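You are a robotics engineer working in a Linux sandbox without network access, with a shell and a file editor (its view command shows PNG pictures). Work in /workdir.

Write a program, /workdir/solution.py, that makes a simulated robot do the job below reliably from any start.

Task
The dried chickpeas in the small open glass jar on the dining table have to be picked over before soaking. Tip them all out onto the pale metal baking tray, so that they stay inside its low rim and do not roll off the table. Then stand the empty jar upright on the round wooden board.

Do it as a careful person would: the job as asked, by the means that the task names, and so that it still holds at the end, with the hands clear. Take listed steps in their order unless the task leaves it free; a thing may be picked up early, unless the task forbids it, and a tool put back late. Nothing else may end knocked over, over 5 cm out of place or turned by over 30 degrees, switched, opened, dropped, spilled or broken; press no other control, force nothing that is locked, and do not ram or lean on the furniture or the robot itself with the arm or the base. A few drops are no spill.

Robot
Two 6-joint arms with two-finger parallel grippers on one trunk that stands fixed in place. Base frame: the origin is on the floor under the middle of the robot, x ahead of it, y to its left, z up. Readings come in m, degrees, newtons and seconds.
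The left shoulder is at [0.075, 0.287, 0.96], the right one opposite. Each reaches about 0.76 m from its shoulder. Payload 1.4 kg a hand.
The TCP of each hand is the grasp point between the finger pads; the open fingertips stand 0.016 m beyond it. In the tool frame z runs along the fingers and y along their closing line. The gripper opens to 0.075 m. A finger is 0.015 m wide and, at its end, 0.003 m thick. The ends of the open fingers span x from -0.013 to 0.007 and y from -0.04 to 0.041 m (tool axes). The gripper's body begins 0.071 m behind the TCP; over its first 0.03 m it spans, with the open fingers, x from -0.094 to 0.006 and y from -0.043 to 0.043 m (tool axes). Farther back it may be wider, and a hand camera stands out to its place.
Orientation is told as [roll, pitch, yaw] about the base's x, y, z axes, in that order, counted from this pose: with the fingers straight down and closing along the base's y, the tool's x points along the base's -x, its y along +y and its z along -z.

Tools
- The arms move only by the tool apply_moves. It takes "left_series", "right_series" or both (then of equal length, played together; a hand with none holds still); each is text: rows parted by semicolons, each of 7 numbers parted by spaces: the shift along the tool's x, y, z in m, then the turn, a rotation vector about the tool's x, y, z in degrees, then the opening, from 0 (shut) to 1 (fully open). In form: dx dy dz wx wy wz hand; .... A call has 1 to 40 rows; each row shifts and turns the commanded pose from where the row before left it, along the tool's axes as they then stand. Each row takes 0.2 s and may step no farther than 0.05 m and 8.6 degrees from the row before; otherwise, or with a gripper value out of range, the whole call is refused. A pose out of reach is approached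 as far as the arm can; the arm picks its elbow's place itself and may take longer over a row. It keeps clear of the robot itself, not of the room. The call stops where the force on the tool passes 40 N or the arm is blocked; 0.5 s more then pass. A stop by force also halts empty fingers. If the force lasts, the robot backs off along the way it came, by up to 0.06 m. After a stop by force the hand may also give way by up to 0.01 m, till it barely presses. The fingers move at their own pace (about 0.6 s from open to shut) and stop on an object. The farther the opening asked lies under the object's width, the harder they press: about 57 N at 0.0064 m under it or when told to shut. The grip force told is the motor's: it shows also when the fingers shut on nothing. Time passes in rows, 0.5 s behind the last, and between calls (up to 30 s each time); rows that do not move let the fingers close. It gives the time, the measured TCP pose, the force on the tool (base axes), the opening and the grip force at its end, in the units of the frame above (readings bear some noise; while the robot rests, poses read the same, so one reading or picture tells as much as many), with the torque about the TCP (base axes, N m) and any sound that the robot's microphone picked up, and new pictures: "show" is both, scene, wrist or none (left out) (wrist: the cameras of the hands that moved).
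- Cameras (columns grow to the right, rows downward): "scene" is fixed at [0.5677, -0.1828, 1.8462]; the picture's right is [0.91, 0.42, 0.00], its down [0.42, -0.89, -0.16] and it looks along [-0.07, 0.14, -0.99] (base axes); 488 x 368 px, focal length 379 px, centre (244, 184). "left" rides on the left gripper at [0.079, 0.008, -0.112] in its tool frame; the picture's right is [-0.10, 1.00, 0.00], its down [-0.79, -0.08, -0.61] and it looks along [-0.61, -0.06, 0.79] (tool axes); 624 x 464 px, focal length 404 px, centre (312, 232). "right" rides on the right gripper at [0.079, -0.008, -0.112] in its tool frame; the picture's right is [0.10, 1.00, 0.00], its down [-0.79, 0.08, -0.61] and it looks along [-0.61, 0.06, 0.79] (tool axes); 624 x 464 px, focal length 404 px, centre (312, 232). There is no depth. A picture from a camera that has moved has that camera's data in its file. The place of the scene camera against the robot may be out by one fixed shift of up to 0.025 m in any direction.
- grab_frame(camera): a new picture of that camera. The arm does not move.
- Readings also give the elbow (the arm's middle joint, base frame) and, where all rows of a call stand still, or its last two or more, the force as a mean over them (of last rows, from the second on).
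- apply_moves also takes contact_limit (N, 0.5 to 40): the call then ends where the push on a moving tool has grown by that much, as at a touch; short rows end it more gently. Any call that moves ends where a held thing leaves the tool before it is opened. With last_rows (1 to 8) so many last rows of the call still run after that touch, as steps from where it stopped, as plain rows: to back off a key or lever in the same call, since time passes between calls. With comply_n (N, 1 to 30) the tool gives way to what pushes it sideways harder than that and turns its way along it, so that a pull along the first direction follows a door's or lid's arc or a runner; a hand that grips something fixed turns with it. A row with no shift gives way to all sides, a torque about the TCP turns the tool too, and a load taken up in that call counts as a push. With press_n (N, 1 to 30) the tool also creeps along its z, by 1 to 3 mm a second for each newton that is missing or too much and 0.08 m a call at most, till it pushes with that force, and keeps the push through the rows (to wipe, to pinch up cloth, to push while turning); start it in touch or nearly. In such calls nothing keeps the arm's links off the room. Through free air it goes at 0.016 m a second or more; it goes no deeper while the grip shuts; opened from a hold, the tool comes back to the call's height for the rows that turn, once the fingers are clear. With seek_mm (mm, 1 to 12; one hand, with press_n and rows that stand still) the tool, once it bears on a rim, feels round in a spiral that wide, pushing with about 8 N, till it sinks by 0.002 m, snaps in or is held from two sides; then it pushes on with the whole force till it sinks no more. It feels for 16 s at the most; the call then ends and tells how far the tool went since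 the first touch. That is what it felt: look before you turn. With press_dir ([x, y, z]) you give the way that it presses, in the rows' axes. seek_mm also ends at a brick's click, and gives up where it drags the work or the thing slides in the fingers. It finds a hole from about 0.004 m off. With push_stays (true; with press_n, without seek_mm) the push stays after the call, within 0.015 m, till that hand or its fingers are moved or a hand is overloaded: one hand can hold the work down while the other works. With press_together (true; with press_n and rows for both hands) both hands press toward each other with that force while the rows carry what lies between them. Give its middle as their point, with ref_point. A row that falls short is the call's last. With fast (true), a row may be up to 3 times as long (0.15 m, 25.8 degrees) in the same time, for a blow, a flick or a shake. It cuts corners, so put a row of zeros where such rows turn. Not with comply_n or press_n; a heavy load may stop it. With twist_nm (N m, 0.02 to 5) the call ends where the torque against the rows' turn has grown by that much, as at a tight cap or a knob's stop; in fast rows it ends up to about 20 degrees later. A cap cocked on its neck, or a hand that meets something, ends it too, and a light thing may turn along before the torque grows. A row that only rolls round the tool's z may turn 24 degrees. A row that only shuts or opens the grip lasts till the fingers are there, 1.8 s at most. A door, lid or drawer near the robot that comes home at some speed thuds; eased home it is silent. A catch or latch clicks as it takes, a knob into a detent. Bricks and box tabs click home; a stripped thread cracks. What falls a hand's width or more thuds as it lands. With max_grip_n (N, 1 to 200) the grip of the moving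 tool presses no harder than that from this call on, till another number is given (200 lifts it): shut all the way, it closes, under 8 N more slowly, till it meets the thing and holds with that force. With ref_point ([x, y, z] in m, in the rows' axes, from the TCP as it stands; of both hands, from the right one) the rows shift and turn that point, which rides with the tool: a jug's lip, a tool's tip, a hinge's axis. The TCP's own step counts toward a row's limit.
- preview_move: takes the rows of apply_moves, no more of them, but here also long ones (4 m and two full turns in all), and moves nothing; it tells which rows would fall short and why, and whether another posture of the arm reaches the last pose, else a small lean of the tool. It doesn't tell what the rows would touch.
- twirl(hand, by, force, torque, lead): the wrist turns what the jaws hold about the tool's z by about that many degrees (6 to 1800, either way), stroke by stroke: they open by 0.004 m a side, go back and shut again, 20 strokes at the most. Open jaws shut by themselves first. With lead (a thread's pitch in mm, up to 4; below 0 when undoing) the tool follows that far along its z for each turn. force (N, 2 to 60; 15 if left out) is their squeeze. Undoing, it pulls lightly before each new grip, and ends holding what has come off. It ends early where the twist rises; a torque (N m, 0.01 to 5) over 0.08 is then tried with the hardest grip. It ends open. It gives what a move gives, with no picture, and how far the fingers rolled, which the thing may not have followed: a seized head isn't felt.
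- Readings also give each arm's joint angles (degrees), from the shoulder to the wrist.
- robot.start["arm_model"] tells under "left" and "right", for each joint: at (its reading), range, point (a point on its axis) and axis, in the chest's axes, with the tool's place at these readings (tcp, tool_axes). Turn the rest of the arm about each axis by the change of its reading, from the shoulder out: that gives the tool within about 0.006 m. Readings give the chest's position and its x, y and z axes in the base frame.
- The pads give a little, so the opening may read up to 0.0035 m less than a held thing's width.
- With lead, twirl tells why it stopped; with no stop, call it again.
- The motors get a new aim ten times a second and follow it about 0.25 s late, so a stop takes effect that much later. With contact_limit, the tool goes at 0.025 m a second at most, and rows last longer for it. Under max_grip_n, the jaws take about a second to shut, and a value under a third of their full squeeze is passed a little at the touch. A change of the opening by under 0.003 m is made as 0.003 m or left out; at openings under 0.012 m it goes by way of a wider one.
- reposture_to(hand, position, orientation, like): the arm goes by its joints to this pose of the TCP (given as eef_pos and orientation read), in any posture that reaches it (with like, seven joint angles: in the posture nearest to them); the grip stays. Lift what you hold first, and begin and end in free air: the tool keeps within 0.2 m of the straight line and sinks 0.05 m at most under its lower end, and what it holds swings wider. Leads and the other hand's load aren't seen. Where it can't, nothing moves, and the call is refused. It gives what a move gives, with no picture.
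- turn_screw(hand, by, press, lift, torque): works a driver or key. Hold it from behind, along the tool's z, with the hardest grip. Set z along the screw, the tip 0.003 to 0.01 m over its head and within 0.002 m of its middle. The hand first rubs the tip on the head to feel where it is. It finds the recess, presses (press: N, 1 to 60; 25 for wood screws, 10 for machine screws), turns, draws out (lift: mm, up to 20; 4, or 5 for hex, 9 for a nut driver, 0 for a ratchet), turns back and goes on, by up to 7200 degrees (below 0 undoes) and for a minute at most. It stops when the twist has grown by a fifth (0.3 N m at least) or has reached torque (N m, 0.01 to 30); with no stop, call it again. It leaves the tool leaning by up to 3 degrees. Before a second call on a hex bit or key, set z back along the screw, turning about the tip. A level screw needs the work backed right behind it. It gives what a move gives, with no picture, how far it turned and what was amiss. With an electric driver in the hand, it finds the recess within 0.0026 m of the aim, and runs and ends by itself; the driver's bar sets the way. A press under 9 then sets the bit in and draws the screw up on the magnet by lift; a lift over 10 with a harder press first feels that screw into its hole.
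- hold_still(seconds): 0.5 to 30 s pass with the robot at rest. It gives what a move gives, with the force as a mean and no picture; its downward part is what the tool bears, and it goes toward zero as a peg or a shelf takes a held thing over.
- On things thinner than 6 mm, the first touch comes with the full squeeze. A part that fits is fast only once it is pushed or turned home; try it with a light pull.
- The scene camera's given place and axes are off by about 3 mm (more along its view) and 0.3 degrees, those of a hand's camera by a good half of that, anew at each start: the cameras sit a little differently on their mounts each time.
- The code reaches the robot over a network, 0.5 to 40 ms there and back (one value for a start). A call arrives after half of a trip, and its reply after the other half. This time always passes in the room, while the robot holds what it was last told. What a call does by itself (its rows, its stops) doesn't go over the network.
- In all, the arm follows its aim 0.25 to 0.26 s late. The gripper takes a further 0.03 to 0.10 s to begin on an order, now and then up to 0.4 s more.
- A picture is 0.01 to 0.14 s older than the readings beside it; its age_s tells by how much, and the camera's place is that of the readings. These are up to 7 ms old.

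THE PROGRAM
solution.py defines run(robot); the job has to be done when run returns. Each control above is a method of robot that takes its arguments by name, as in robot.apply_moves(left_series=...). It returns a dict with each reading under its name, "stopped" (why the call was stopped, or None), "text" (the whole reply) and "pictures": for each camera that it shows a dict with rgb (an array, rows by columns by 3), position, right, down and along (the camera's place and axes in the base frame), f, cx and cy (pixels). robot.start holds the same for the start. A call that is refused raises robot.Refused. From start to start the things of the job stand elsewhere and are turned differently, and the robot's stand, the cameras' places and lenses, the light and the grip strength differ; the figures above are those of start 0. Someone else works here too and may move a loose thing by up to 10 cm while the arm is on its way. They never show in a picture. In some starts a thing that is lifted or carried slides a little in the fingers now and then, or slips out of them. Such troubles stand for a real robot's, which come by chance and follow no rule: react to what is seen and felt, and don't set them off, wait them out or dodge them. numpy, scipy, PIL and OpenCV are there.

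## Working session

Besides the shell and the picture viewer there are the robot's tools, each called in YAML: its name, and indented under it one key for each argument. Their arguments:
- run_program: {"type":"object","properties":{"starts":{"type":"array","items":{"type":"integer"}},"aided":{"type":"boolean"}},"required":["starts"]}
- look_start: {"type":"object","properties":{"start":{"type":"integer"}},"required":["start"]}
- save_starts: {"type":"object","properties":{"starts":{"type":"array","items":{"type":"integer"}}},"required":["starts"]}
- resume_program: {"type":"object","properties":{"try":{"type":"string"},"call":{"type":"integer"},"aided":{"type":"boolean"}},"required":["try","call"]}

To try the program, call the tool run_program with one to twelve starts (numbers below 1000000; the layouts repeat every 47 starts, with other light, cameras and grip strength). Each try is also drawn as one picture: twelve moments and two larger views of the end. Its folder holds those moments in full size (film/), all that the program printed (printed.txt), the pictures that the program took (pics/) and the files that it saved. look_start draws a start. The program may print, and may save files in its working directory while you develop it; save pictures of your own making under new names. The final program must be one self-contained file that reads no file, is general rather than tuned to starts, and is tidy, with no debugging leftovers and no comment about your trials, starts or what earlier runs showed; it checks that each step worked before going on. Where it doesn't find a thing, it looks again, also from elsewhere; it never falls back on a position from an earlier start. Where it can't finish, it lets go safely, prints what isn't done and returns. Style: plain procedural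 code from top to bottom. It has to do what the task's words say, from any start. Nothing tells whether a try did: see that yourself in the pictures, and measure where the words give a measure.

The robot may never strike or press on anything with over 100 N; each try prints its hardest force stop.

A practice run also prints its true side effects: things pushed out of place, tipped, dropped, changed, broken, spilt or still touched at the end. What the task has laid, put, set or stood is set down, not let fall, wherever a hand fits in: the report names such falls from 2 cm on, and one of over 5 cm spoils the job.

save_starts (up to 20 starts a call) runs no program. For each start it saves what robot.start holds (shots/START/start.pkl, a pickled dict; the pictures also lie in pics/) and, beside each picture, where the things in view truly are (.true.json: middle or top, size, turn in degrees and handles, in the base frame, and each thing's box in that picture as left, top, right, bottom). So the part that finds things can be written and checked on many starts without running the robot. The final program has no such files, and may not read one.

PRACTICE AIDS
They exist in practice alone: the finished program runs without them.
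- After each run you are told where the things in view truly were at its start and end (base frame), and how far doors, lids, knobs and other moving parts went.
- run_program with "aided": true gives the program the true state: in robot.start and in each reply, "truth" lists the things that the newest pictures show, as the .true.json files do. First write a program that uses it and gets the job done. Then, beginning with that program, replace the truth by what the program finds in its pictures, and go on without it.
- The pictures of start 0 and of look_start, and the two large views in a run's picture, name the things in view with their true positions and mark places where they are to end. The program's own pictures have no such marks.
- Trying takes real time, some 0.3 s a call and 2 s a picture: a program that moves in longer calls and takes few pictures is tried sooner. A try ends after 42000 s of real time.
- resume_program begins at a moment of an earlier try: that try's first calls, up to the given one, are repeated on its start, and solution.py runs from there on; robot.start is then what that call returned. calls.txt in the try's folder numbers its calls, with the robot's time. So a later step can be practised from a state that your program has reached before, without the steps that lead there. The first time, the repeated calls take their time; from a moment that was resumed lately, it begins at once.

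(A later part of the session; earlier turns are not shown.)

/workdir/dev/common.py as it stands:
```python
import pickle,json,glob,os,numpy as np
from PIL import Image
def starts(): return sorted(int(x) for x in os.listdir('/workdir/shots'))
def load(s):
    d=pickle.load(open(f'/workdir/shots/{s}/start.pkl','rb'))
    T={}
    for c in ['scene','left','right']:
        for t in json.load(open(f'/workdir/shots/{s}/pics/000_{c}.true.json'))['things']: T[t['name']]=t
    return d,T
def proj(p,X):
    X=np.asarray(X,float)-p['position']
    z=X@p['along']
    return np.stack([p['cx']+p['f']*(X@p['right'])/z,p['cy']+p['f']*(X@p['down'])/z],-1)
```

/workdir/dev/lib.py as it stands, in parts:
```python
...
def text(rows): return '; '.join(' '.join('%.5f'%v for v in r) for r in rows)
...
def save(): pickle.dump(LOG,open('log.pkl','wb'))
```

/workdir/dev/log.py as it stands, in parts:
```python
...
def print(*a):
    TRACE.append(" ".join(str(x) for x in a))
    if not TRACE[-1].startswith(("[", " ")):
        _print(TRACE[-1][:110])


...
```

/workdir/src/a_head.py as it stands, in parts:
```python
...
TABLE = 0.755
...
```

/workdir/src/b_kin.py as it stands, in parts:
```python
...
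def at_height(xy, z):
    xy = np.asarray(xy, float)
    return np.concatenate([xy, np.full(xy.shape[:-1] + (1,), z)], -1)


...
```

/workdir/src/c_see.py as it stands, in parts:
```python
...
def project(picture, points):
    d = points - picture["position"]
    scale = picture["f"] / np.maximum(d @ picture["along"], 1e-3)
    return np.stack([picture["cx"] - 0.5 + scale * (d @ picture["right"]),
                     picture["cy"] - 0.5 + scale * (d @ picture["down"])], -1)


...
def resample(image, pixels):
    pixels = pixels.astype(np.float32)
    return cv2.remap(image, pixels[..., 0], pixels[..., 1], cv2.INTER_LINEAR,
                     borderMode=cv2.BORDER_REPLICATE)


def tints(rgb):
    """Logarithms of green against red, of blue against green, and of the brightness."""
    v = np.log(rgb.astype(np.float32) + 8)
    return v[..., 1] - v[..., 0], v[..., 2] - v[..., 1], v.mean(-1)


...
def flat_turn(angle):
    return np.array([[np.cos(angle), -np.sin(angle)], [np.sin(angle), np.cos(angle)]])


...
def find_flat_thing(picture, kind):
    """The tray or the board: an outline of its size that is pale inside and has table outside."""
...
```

View /workdir/runs/026_start516/film.png

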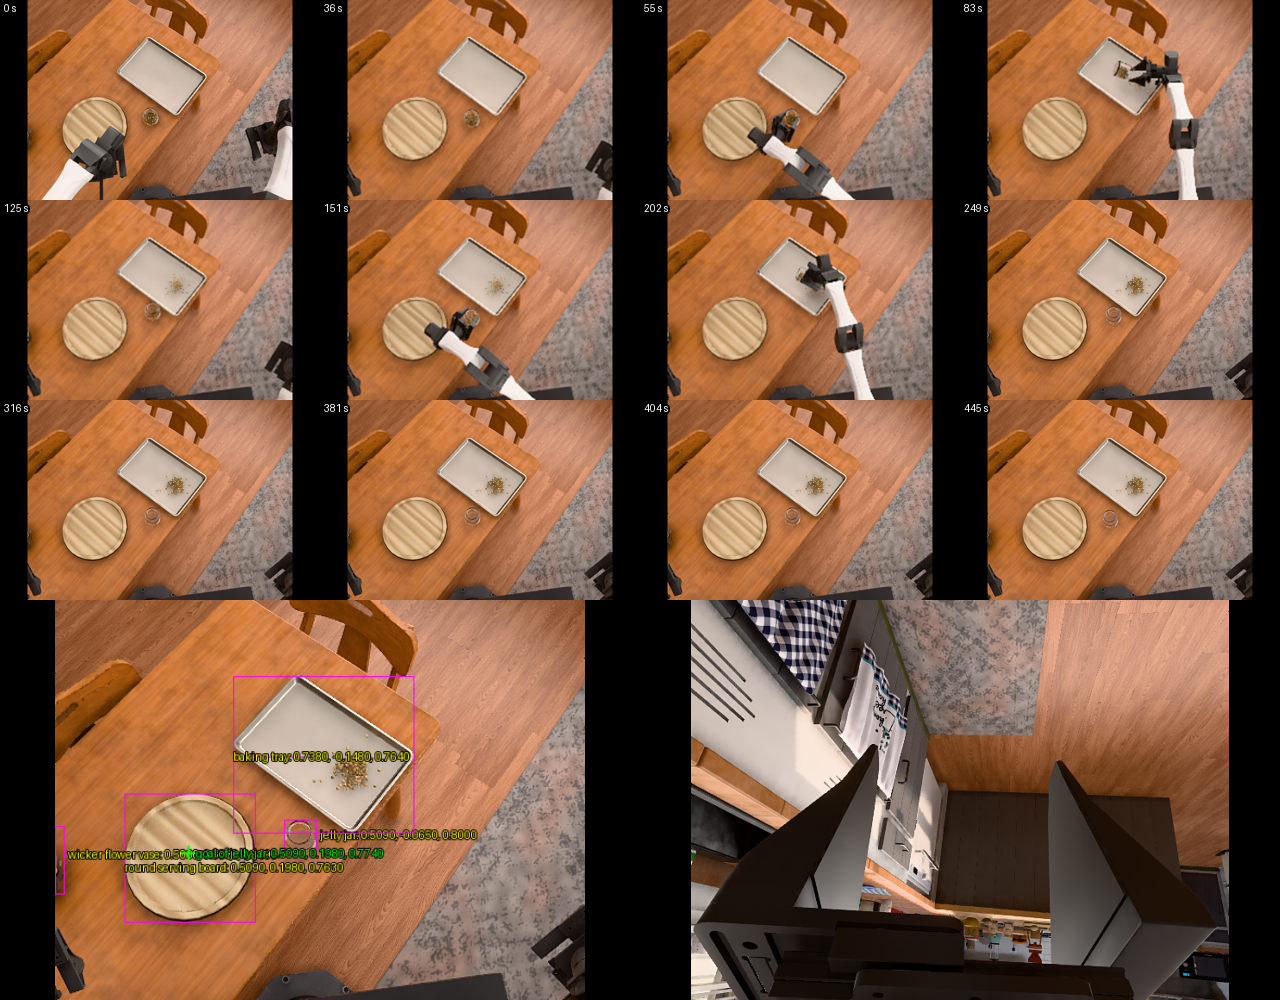

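```bash
cd /workdir && cat > dev/stats.py <<'EOF'
import sys,re,collections
runs=sys.argv[1:]
picks=collections.Counter(); fails=collections.defaultdict(collections.Counter)
for r in runs:
    L=open(r+'/trace.txt').read().split('\n'); cur=None; tl=None; held=[]; out=[]
    for i,l in enumerate(L):
        m=re.match(r' == PICK (\w+) ([\d.]+)',l)
        if m: cur=(m[1],m[2]); picks[cur]+=1; tl=None; held=[]
        m=re.match(r'\[\d+\]  t ([\d.]+) (\w+) x(\d+) at \[(.*?)\] w ([\d.]+) gf (\d+)',l)
        if m:
            t=float(m[1])
            if int(m[6])>30 and tl is None and float(m[5])>.04: tl=t
            if 'left the tool' in l and float(m[5])<.01 and tl is not None:
                out.append('SLIP %s%s +%.1fs at %s'%(cur[0][0],cur[1],t-tl,m[4])); tl=None
        m=re.search(r'HELD .*depth (\S+) pitch (\d+) tilt (\d+)',l)
        if m:
            held.append((m[1],int(m[2]),int(m[3])))
            if int(m[3])>100 and len(held)>1 and held[-2][2]<60: out.append('pour d%s p%d->%d tilt %d'%(held[-2][0],held[-2][1],held[-1][1],held[-1][2]))
        if 'PEAS True' in l: out.append('PEAS')
        if l.startswith('Taking') and cur and 'stopped' not in l: fails[cur][l[25:60]]+=1
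    print(r.split('start')[-1],' | '.join(out))
for k in sorted(picks): print(k,picks[k],dict(fails[k]))
EOF
python3 dev/stats.py runs/02[3-6]_*
```

```text
470 pour d6.0 p156->138 tilt 134
471 pour d-1.1 p156->156 tilt 153
472 pour d-4.4 p154->143 tilt 140
473 pour d2.6 p156->156 tilt 154
474 pour d-0.1 p155->154 tilt 153 | SLIP l60.0 +5.4s at 0.4886 0.0248 0.8825 | SLIP l70.0 +3.1s at  0.4753 -0.0255  0.8804
475 SLIP r152.0 +3.7s at 0.3587 0.0387 0.8941 | pour d2.5 p155->153 tilt 152
476 pour d1.0 p151->144 tilt 143 | SLIP l70.0 +4.6s at 0.5207 0.1276 0.8836
477 pour d0.7 p155->142 tilt 139
478 pour d2.8 p157->155 tilt 152
479 pour d2.4 p156->154 tilt 152
480 pour d2.1 p156->153 tilt 152
481 pour d2.0 p156->149 tilt 147
482 pour d4.6 p157->155 tilt 153
483 pour d-0.2 p154->154 tilt 154
484 pour d5.1 p157->155 tilt 150
485 pour d1.6 p156->141 tilt 137 | SLIP l60.0 +2.9s at  0.4826 -0.0455  0.8747
486 pour d1.4 p155->151 tilt 150
487 pour d2.8 p156->153 tilt 150 | SLIP l70.0 +5.3s at 0.473  0.1276 0.9077
488 pour d5.4 p156->150 tilt 147 | SLIP l70.0 +4.4s at 0.5091 0.1796 0.8897 | SLIP l80.0 +3.8s at 0.5117 0.1175 0.889 
489 pour d3.1 p156->155 tilt 153
490 pour d-3.3 p159->158 tilt 149
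491 pour d1.5 p156->155 tilt 153
492 pour d5.8 p156->154 tilt 151
493 pour d2.2 p156->153 tilt 149
494 pour d2.2 p156->156 tilt 154
495 pour d0.2 p156->155 tilt 152
496 pour d-0.6 p157->145 tilt 142
497 pour d-1.0 p157->154 tilt 149
498 pour d5.4 p157->156 tilt 153
499 SLIP r152.0 +2.7s at  0.3767 -0.0142  0.8825 | pour d0.1 p154->141 tilt 140
500 pour d2.8 p156->153 tilt 152
501 SLIP r152.0 +7.7s at  0.5188 -0.0968  0.9106 | pour d0.4 p157->154 tilt 152
502 pour d-2.3 p159->158 tilt 153
503 SLIP r152.0 +4.9s at 0.4038 0.019  0.8966 | SLIP r152.0 +2.7s at 0.3474 0.0398 0.8728 | pour d2.8 p154->153 tilt 150
504 pour d-0.4 p156->156 tilt 153
505 SLIP r152.0 +3.1s at 0.4593 0.033  0.8777 | pour d3.3 p155->136 tilt 133 | PEAS
506 pour d-0.4 p157->156 tilt 154
507 pour d2.4 p157->139 tilt 136
508 pour d3.4 p154->153 tilt 153
509 pour d-1.2 p157->157 tilt 153
510 SLIP r152.0 +3.2s at  0.339  -0.0058  0.8821 | pour d1.4 p156->153 tilt 150
511 pour d3.9 p152->140 tilt 139
512 pour d2.1 p156->155 tilt 152
513 pour d-0.9 p151->148 tilt 147 | SLIP l80.0 +2.2s at 0.4623 0.0409 0.8859
514 SLIP r152.0 +7.1s at  0.4408 -0.4841  0.8982
515 SLIP r152.0 +5.7s at  0.4646 -0.0001  0.9037 | pour d4.5 p153->148 tilt 149
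516 SLIP r152.0 +2.6s at  0.4989 -0.0662  0.8756 | pour d-1.3 p156->133 tilt 129 | PEAS | PEAS | PEAS | pour d3.8 p157->138 tilt 133 | PEAS | SLIP l50.0 +2.1s at  0.537  -0.0982  0.8819 | SLIP l60.0 +2.7s at  0.5189 -0.0794  0.8813
('left', '105.0') 1 {'the jar is not where it was expecte': 1}
('left', '40.0') 7 {'the jar is not where it was expecte': 4, 'the jar gives way to the fingers': 2, 'the jar stands elsewhere': 1}
('left', '50.0') 15 {'the jar gives way to the fingers': 3, 'the jar is not where it was expecte': 5, 'the jar stands elsewhere': 2}
('left', '60.0') 20 {'the jar is not where it was expecte': 3, 'the jar is not to be seen': 1, 'the jar stands elsewhere': 1}
('left', '70.0') 31 {'the jar stands elsewhere': 5, 'the jar is not where it was expecte': 5}
('left', '80.0') 19 {'the jar is not where it was expecte': 7, 'the jar stands elsewhere': 1}
('left', '90.0') 3 {'the jar is not where it was expecte': 2}
('right', '105.0') 7 {'the fingers do not get down around ': 5, 'the jar is not where it was expecte': 2}
('right', '152.0') 62 {"a pose is out of the right arm's re": 1, 'the jar is not where it was expecte': 3, 'the jar has slid to the fingertips': 1}
('right', '40.0') 3 {'the jar is not where it was expecte': 3}
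('right', '50.0') 2 {'the jar is not where it was expecte': 1}
('right', '60.0') 3 {'the jar is not where it was expecte': 2}
('right', '70.0') 4 {'the jar is not where it was expecte': 4, 'the jar is not to be seen': 2}
('right', '80.0') 10 {'the jar is not where it was expecte': 4, 'the hand does not come to rest over': 6}
('right', '90.0') 8 {'the fingers do not get down around ': 5, 'the jar is not where it was expecte': 2}
```

```bash
cd /workdir && python3 - <<'EOF'
import pickle,glob
L=pickle.load(open('runs/024_start490/log.pkl','rb'))
r=L[65][2]
print({k:v for k,v in r.items() if k not in('text','pictures') and not k.startswith(('left','chest'))})
print(r['text'][850:])
import re,collections
c=collections.Counter()
for f in sorted(glob.glob('runs/02[2-6]_*/log.pkl')):
    for i,(n,kw,r) in enumerate(pickle.load(open(f,'rb'))):
        m=re.search(r'.*out of reach.*',r.get('text',''))
        if m: c[f]+=1; print(f[5:18],i+1,m[0][:260]) if c[f]<4 else None
print(c)
EOF
python3 - <<'EOF'
from PIL import Image
import glob
W=Image.new('RGB',(1600,1000))
a=sorted(glob.glob('/workdir/runs/024_start488/pics/*_scene.png'))[-1]; b=sorted(glob.glob('/workdir/runs/026_start514/pics/*_scene.png'))[-1]
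W.paste(Image.open(a).crop((205,190,305,280)).resize((600,540),Image.BICUBIC),(0,0))
W.paste(Image.open(b).crop((335,125,435,215)).resize((600,540),Image.BICUBIC),(600,0))
fs=sorted(glob.glob('/workdir/runs/024_start488/pics/*_left.png')); print([f[-12:] for f in fs][-22:])
gs=sorted(glob.glob('/workdir/runs/026_start514/pics/*_right.png')); print([f[-13:] for f in gs])
EOF
```

```text
{'stopped': None, 'clock': 93.0, 'right_eef_pos': [0.2395, -0.2828, 0.8972], 'right_orientation': [-0.1, -11.1, 4.8], 'right_ft_force': [1.8, 0.5, 1.0], 'right_torque': [0.02, 0.04, 0.02], 'right_gripper_width': 0.075, 'right_gripper_force': 0.1, 'right_joint angles': [5.5, -18.9, 0.0, 138.4, 49.5, 90.2, 0.7], 'right_elbow': [-0.005, -0.3061, 1.2099], 'right hand out of reach, approached as far as the arm can': "row 5 (row 5: the arm would meet the robot's body; short by 0.01 m and 0.0 degrees)", "right joints allow a turn about the tool's z of": [130.0, -130.0]}
axes: [[1.0, 0.0, 0.0], [0.0, 1.0, 0.0], [0.0, 0.0, 1.0]]
024_start490/ 66 right hand out of reach, approached as far as the arm can: row 5 (row 5: the arm would meet the robot's body; short by 0.01 m and 0.0 degrees)
024_start490/ 68 right hand out of reach, approached as far as the arm can: row 1 (row 1: the arm would meet the robot's body; short by 0.012 m and 1.0 degrees)
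024_start490/ 70 right hand out of reach, approached as far as the arm can: row 1 (row 1: the arm would meet the robot's body; short by 0.006 m and 1.0 degrees)
Counter({'runs/024_start490/log.pkl': 3})
['118_left.png', '120_left.png', '128_left.png', '137_left.png', '139_left.png', '142_left.png', '144_left.png', '158_left.png', '163_left.png', '167_left.png', '171_left.png', '175_left.png', '179_left.png', '183_left.png', '187_left.png', '191_left.png', '195_left.png', '199_left.png', '203_left.png', '207_left.png', '212_left.png', '216_left.png']
['000_right.png', '007_right.png', '009_right.png', '011_right.png', '019_right.png', '022_right.png', '036_right.png', '041_right.png', '043_right.png', '045_right.png', '047_right.png', '055_right.png', '066_right.png', '073_right.png', '080_right.png', '086_right.png', '091_right.png', '095_right.png', '099_right.png', '105_right.png', '110_right.png', '114_right.png', '118_right.png', '122_right.png', '126_right.png', '130_right.png', '135_right.png', '139_right.png']
```

```bash
cd /workdir && python3 - <<'EOF'
from PIL import Image
import glob
W=Image.new('RGB',(1872,1004))
a=sorted(glob.glob('/workdir/runs/024_start488/pics/*_scene.png'))[-1]; b=sorted(glob.glob('/workdir/runs/026_start514/pics/*_scene.png'))[-1]
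W.paste(Image.open(a).crop((205,190,305,280)).resize((600,540),Image.BICUBIC),(0,0))
W.paste(Image.open(b).crop((335,125,435,215)).resize((600,540),Image.BICUBIC),(624,0))
W.paste(Image.open('runs/026_start514/pics/066_right.png'),(1248,0))
W.paste(Image.open('runs/024_start488/pics/158_left.png'),(0,540))
W.paste(Image.open('runs/024_start488/pics/163_left.png'),(624,540))
W.paste(Image.open('runs/026_start514/pics/073_right.png'),(1248,540))
W.save('pics/lying1.png')
EOF
```

```text
(no output)
```

View /workdir/pics/lying1.png

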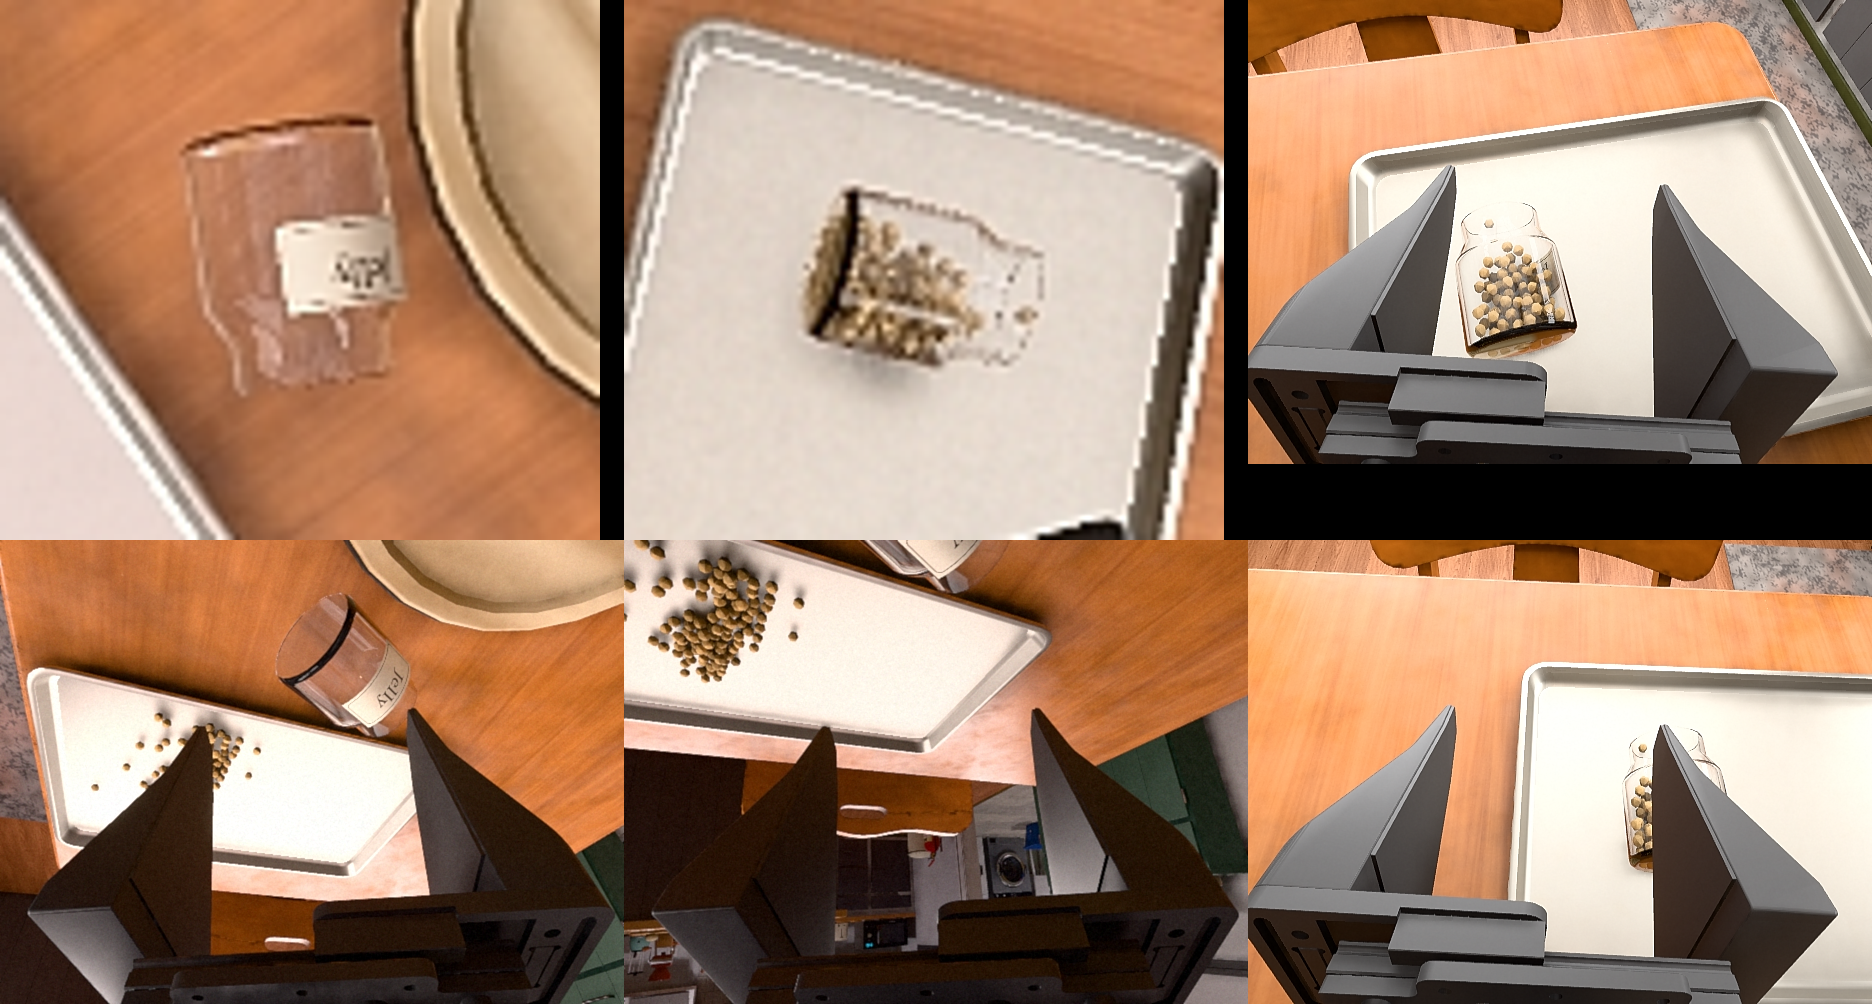

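```bash
cd /workdir && cat > dev/picsof.py <<'EOF'
# map call number -> picture file of a run
import glob,pickle,json,re
import numpy as np
from PIL import Image
def load(f):
    p=json.load(open(f[:-4]+'.json')); p={k:np.array(v) if isinstance(v,list) else v for k,v in p.items()}; p['rgb']=np.array(Image.open(f).convert('RGB')); return p
def files(run):
    L=pickle.load(open(run+'/log.pkl','rb'))
    fs=[f for f in sorted(glob.glob(run+'/pics/*.png'),key=lambda f:int(f.split('/')[-1].split('_')[0])) if not f.split('/')[-1].startswith('000')]
    calls=[i+1 for i,x in enumerate(L) if x[0]=='grab_frame']
    assert len(fs)==len(calls),(len(fs),len(calls))
    return dict(zip(calls,fs)),L
EOF
cd dev && python3 - <<'EOF'
from picsof import *
from PIL import ImageDraw
run='../runs/026_start516'; F,L=files(run)
T=open(run+'/trace.txt').read().split('\n'); out=[]; cur=None
for i,l in enumerate(T):
    if '== PICK' in l: cur=l.split()[2:4]
    m=re.match(r'\[(\d+)\] grab_frame left',l)
    if m: out.append((int(m[1]),cur,T[i+1]))
for o in out: print(o)
sel=out[:12]
W=Image.new('RGB',(1872,1044))
for k,(n,cur,t) in enumerate(sel):
    im=Image.open(F[n]).convert('RGB').resize((468,348)); ImageDraw.Draw(im).text((3,335),'%d %s %s'%(n,cur[1],t),fill='yellow'); W.paste(im,(k%4*468,k//4*348))
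W.save('../pics/low1.png')
EOF
```

```text
(179, ['left', '50.0'], '   ring [ 0.5254 -0.0872  0.8504] axis [-0.01 -0.02  1.  ] sup 0.62')
(181, ['left', '50.0'], '   ring [ 0.5538 -0.1216  0.829 ] axis [-0.03  0.03  1.  ] sup 0.53')
(186, ['left', '40.0'], '   ring None')
(190, ['left', '50.0'], '   ring [ 0.5269 -0.0881  0.8492] axis [-0.02 -0.    1.  ] sup 0.74')
(192, ['left', '50.0'], '   ring [ 0.5237 -0.0878  0.8495] axis [-0.02 -0.01  1.  ] sup 0.56')
(194, ['left', '50.0'], '   ring [ 0.527  -0.0917  0.8464] axis [ 0.01 -0.04  1.  ] sup 0.62')
(196, ['left', '50.0'], '   ring [ 0.5276 -0.0914  0.8457] axis [ 0.02 -0.07  1.  ] sup 0.61')
(208, ['left', '50.0'], '   ring [ 0.5222 -0.0834  0.8484] axis [-0.04  0.01  1.  ] sup 0.74')
(210, ['left', '50.0'], '   ring None')
(219, ['left', '50.0'], '   ring [ 0.5211 -0.0816  0.8449] axis [-0.03 -0.    1.  ] sup 0.75')
(223, ['left', '40.0'], '   ring [ 0.5203 -0.0821  0.8501] axis [-0.01 -0.02  1.  ] sup 0.57')
(225, ['left', '40.0'], '   ring [ 0.5244 -0.0879  0.8466] axis [ 0.01 -0.03  1.  ] sup 0.60')
(227, ['left', '40.0'], '   ring [ 0.5219 -0.0861  0.8471] axis [ 0.02 -0.04  1.  ] sup 0.60')
(229, ['left', '40.0'], '   ring [ 0.5229 -0.0866  0.8469] axis [ 0.01 -0.03  1.  ] sup 0.57')
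(231, ['left', '40.0'], '   ring [ 0.5425 -0.0903  0.8212] axis [0.08 0.   1.  ] sup 0.56')
(236, ['left', '50.0'], '   ring [ 0.5221 -0.0823  0.8485] axis [-0.03  0.01  1.  ] sup 0.88')
(238, ['left', '50.0'], '   ring None')
(247, ['left', '40.0'], '   ring None')
(251, ['left', '70.0'], '   ring [ 0.5186 -0.0838  0.8465] axis [-0.03  0.    1.  ] sup 0.93')
(255, ['left', '50.0'], '   ring [ 0.5218 -0.0826  0.8487] axis [-0.03  0.01  1.  ] sup 0.81')
(257, ['left', '50.0'], '   ring None')
(266, ['left', '40.0'], '   ring [ 0.5391 -0.1121  0.8272] axis [ 0.06 -0.16  0.99] sup 0.51')
(270, ['left', '40.0'], '   ring None')
(274, ['left', '60.0'], '   ring [ 0.5207 -0.0819  0.8474] axis [-0.03  0.01  1.  ] sup 0.99')
(276, ['left', '60.0'], '   ring [ 0.519  -0.0832  0.8477] axis [-0.03  0.01  1.  ] sup 0.78')
(278, ['left', '60.0'], '   ring [ 0.5166 -0.0817  0.8488] axis [-0.01 -0.02  1.  ] sup 0.71')
```

View /workdir/pics/low1.png

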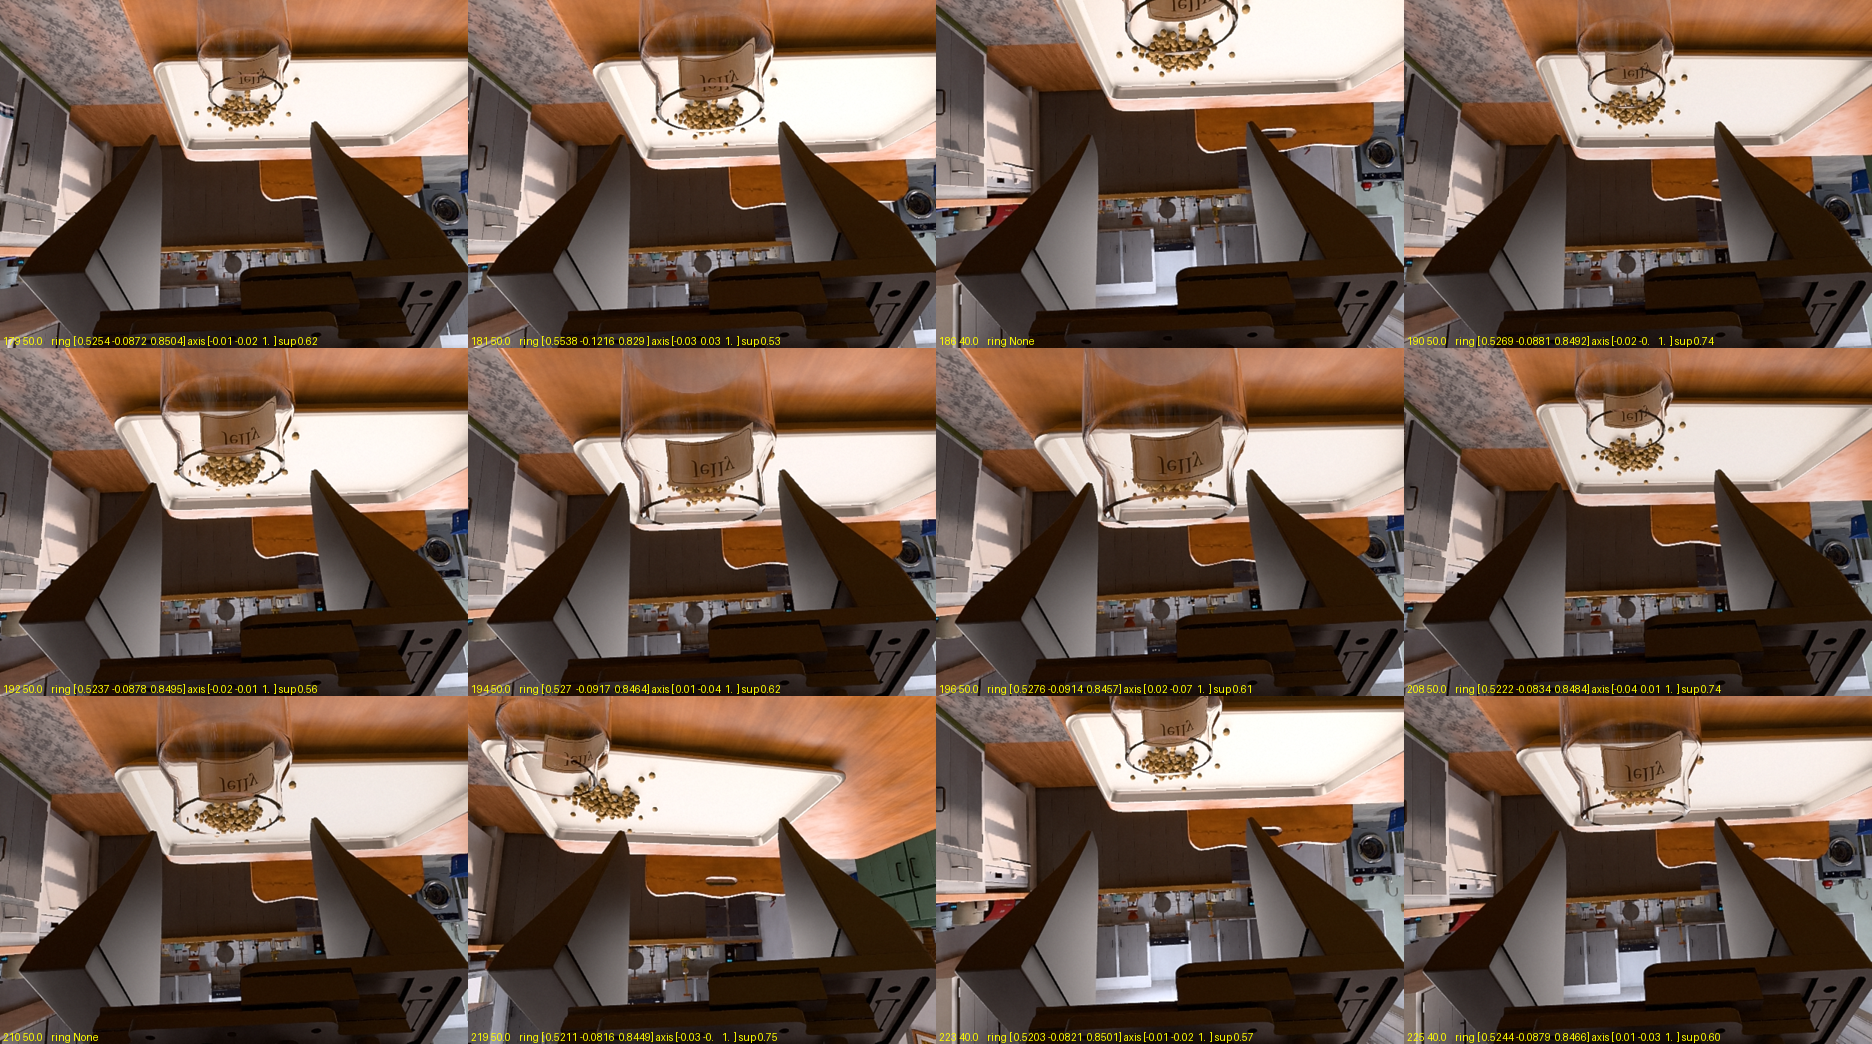

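```bash
cd /workdir/dev && ls ../shots | wc -l && cat src.py && cat > t_table.py <<'EOF'
from src import *
from picsof import load
import sys,glob
from PIL import Image,ImageDraw
runs=sorted(glob.glob('../runs/02[3-6]_*'))[::4]
W=Image.new('RGB',(6*300,4*260))
for i,r in enumerate(runs):
    p=load(sorted(glob.glob(r+'/pics/*_scene.png'))[1]); t=find_flat_thing(p,'tray')
    g=np.stack(np.meshgrid(np.arange(-110,190),np.arange(-100,160)),-1)*.004
    xy=g[...,::-1]@flat_turn(t['yaw']).T+t['at']
    rgb=resample(p['rgb'],project(p,at_height(xy,TABLE)))
    gr,bl,li=tints(cv2.GaussianBlur(rgb,(0,0),1.0))
    W.paste(Image.fromarray(rgb),(i%6*300,i//6*520))
    c=(slice(100,130),slice(150,165))
    d=np.stack([gr-np.median(gr[c]),bl-np.median(bl[c]),(li-np.median(li[c]))*.4],-1)
    W.paste(Image.fromarray(np.clip(128+d*500,0,255).astype(np.uint8)),(i%6*300,i//6*520+260))
W.save('../pics/table1.png')
EOF
python3 t_table.py
```

```text
60
import glob
for f in sorted(glob.glob('/workdir/src/*.py')): exec(compile(open(f).read(),f,'exec'))
from common import starts,load
np.set_printoptions(precision=3,suppress=True,linewidth=190)
class FakeRobot:
    def __init__(s,d): s.start=d
```

View /workdir/pics/table1.png

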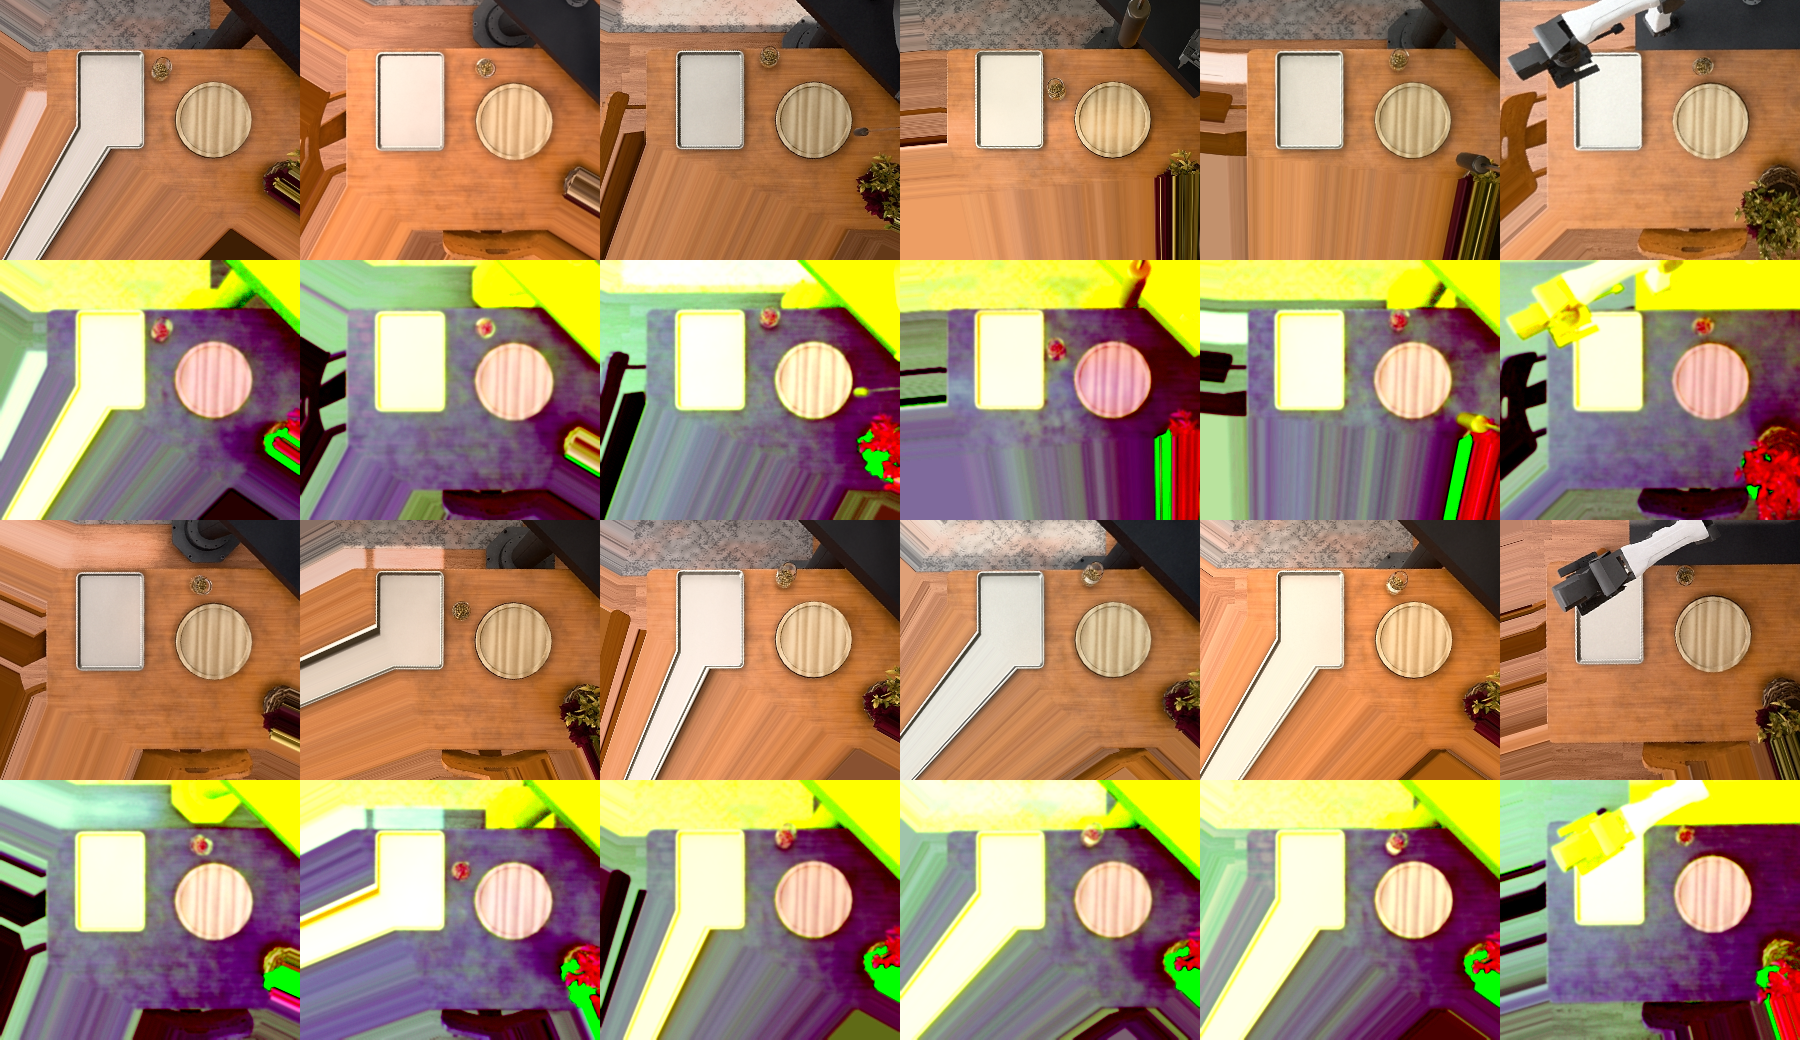

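```bash
cd /workdir && ls && wc -l src/*.py && cat src/a_head.py src/b_kin.py
```

```text
dev
pics
runs
shots
solution.py
src
src_v1
start0
   52 src/a_head.py
   95 src/b_kin.py
  244 src/c_see.py
  152 src/d_move.py
  146 src/e_plan.py
  350 src/f_job.py
 1039 total
"""Tip the chickpeas from the jar onto the baking tray, then stand the jar on the round board.

The scene camera finds tray, board and jar; the hand cameras measure the dark ring of the jar's
mouth. The jar is always held by its neck. A grip is told by the tool's yaw and by its pitch below
the horizon: 90 degrees is straight down, and beyond that the hand camera comes to lie on top.
"""
from contextlib import suppress

import cv2
import numpy as np
from scipy.ndimage import map_coordinates
from scipy.optimize import least_squares
from scipy.spatial import ConvexHull
from scipy.spatial.distance import cdist
from scipy.spatial.transform import Rotation

HANDS = ("right", "left")
UP = np.array([0.0, 0.0, 1.0])

# The things of the job, in m.
TABLE = 0.755
TRAY_HALF = np.array([0.195, 0.135])
TRAY_RIM, TRAY_FLOOR = 0.018, 0.003
BOARD_RADIUS, BOARD_HEIGHT = 0.149, 0.016
JAR_HEIGHT, JAR_RADIUS, NECK_RADIUS, RING_RADIUS = 0.09, 0.036, 0.028, 0.0267

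# The plate that carries the arms: its front edge and its top.
PLATE_FRONT, PLATE_TOP = 0.165, 0.89

# Points that enclose the fingers, the gripper's body, the camera and the wrist, in tool axes.
HAND_POINTS = np.array(
    [(x, y, 0.016) for x in (-0.010, 0.007) for y in (-0.036, 0.036)]
    + [(x, y, -0.058) for x in (-0.05, 0.006) for y in (-0.065, 0.065)]
    + [(-0.094, y, z) for y in (-0.05, 0.05) for z in (-0.06, -0.10)]
    + [(x, y, z) for x in (0.067, 0.094) for y in (-0.018, 0.018) for z in (-0.127, -0.10)]
    + [(-0.044 + 0.038 * np.cos(a), 0.038 * np.sin(a), z)
       for a in np.arange(8) * np.pi / 4 for z in (-0.13, -0.2)])

PARK_YAW = {"right": -60.0, "left": 10.0}
POUR_PITCH, POUR_MERIT = 152.0, 4
# The pitches for carrying, and how well the camera sees the jar and the fingers hold it at each.
CARRY_PITCHES = {80.0: 1.0, 90.0: 0.95, 70.0: 0.85, 105.0: 0.8, 60.0: 0.55, 50.0: 0.3, 40.0: 0.15}
HOVER, NEAR = 0.09, 0.032
CARRY_HEIGHT = 0.038
TILTS = np.arange(25, 155, 7.5)
SPREAD = 0.05


class Trouble(Exception):
    """A step did not work out; the job is taken up again from what can be seen."""


# ---------------------------------------------------------------- the arms' geometry

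def turn(vector):
    return Rotation.from_rotvec(vector).as_matrix()


def unit(v):
    return v / np.linalg.norm(v, axis=-1, keepdims=True)


def heading(degrees):
    a = np.radians(degrees)
    return np.stack([np.cos(a), np.sin(a), 0 * a], -1)


def at_height(xy, z):
    xy = np.asarray(xy, float)
    return np.concatenate([xy, np.full(xy.shape[:-1] + (1,), z)], -1)


def aim(yaw, pitch):
    """Tool axes that point along yaw and by pitch below the horizon, the jaws closing level."""
    yaw, pitch = np.broadcast_arrays(yaw, pitch)
    return Rotation.from_euler("ZY", np.stack([yaw, pitch + 90], -1), degrees=True).as_matrix()


def arm_geometry(start, hand):
    """Link lengths and joint signs, read off the arm model with the forearm set level."""
    model, real = start["arm_model"][hand], [0, 1, 3, 4, 5, 6]
    points = np.vstack([np.array(model["point"])[real], model["tcp"]]) + start["chest position"]
    axes, tool = np.array(model["axis"])[real], np.array(model["tool_axes"]).T
    for i, angle in enumerate(np.radians([0, 0, 90, 0, 90, 0] - np.array(model["at"])[real])):
        r = turn(unit(axes[i]) * angle)
        points[i + 1:] = (points[i + 1:] - points[i]) @ r.T + points[i]
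        axes[i + 1:] = axes[i + 1:] @ r.T
        tool = r @ tool
    wrist = np.array([points[4, 0], points[5, 1], points[5, 2]])
    fore = points[3] - points[2]
    return {"base": points[0, :2], "shoulder": (points[1, 0] - points[0, 0], points[1, 2]),
            "upper": points[2, 2] - points[1, 2], "fore": np.hypot(fore[0], fore[2]),
            "bend": np.arctan2(fore[2], fore[0]), "link": wrist[0] - points[3, 0],
            "wrist": tool.T @ (wrist - points[6]), "range": np.array(model["range"])[real],
            "sign": np.sign([axes[0, 2], axes[4, 2], axes[5, 0]])}


def tool_pose(arm, joints):
    """TCP and tool axes at these joint angles."""
    q, sign = np.radians(joints), arm["sign"]
    yaw, pitch, fore = sign[0] * q[0], q[1] + q[2] + q[3] - np.pi / 2, q[1] + q[2] - arm["bend"]
    out = arm["upper"] * np.sin(q[1]) + arm["fore"] * np.sin(fore) + arm["link"] * np.cos(pitch)
    rise = arm["upper"] * np.cos(q[1]) + arm["fore"] * np.cos(fore) - arm["link"] * np.sin(pitch)
    axes = (turn([0, 0, yaw]) @ turn([0, pitch, 0]) @ turn([0, 0, sign[1] * (q[4] - np.pi / 2)])
            @ turn([sign[2] * q[5], 0, 0]) @ aim(0, 0))
    wrist = np.append(arm["base"] + (arm["shoulder"][0] + out) * np.array([np.cos(yaw), np.sin(yaw)]),
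                      arm["shoulder"][1] + rise)
    return wrist - axes @ arm["wrist"], axes


def solve_joints(arm, tcp, axes):
    """Joint angles for one pose or many, and the degrees that each pose has to spare."""
    wrist = tcp + axes @ arm["wrist"]
    flat = wrist[..., :2] - arm["base"]
    yaw = np.arctan2(flat[..., 1], flat[..., 0])
    out, side = heading(np.degrees(yaw)), heading(np.degrees(yaw) + 90)
    fingers = axes[..., 2]
    swing = np.arcsin(np.clip((fingers * side).sum(-1), -1, 1))
    pitch = np.arctan2(-fingers[..., 2], (fingers * out).sum(-1))
    top = out * np.sin(pitch)[..., None] + UP * np.cos(pitch)[..., None]
    roll = np.arctan2((axes[..., 1] * top).sum(-1), -(axes[..., 0] * top).sum(-1))
    a = np.linalg.norm(flat, axis=-1) - arm["link"] * np.cos(pitch) - arm["shoulder"][0]
    b = wrist[..., 2] + arm["link"] * np.sin(pitch) - arm["shoulder"][1]
    stretch = (a * a + b * b - arm["upper"] ** 2 - arm["fore"] ** 2) / (2 * arm["upper"] * arm["fore"])
    fold = np.arccos(np.clip(stretch, -1, 1))
    q2 = np.arctan2(a, b) - np.arctan2(arm["fore"] * np.sin(fold), arm["upper"] + arm["fore"] * np.cos(fold))
    q3, sign = fold + arm["bend"], arm["sign"]
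    joints = np.degrees(np.stack([sign[0] * yaw, q2, q3, pitch - q2 - q3 + np.pi / 2,
                                  np.pi / 2 + sign[1] * swing, sign[2] * roll], -1))
    spare = np.minimum(joints - arm["range"][:, 0], arm["range"][:, 1] - joints).min(-1)
    return joints, np.minimum(spare, np.degrees(fold) - 15 - 100 * np.maximum(stretch - 1, 0))


def within_reach(arm, tcp, axes):
    """This place, drawn toward the arm's base by the little that it may take to reach it."""
    places = tcp + np.arange(0, 0.05, 0.004)[:, None] * unit(at_height(arm["base"], tcp[2]) - tcp)
    return places[np.argmax(solve_joints(arm, places, axes)[1] > 0)]


def hand_points(tcp, axes):
    return tcp[..., None, :] + HAND_POINTS @ np.swapaxes(axes, -1, -2)


def plate_gap(points):
    return np.maximum(points[..., 0] - PLATE_FRONT, points[..., 2] - PLATE_TOP).min(-1)
```

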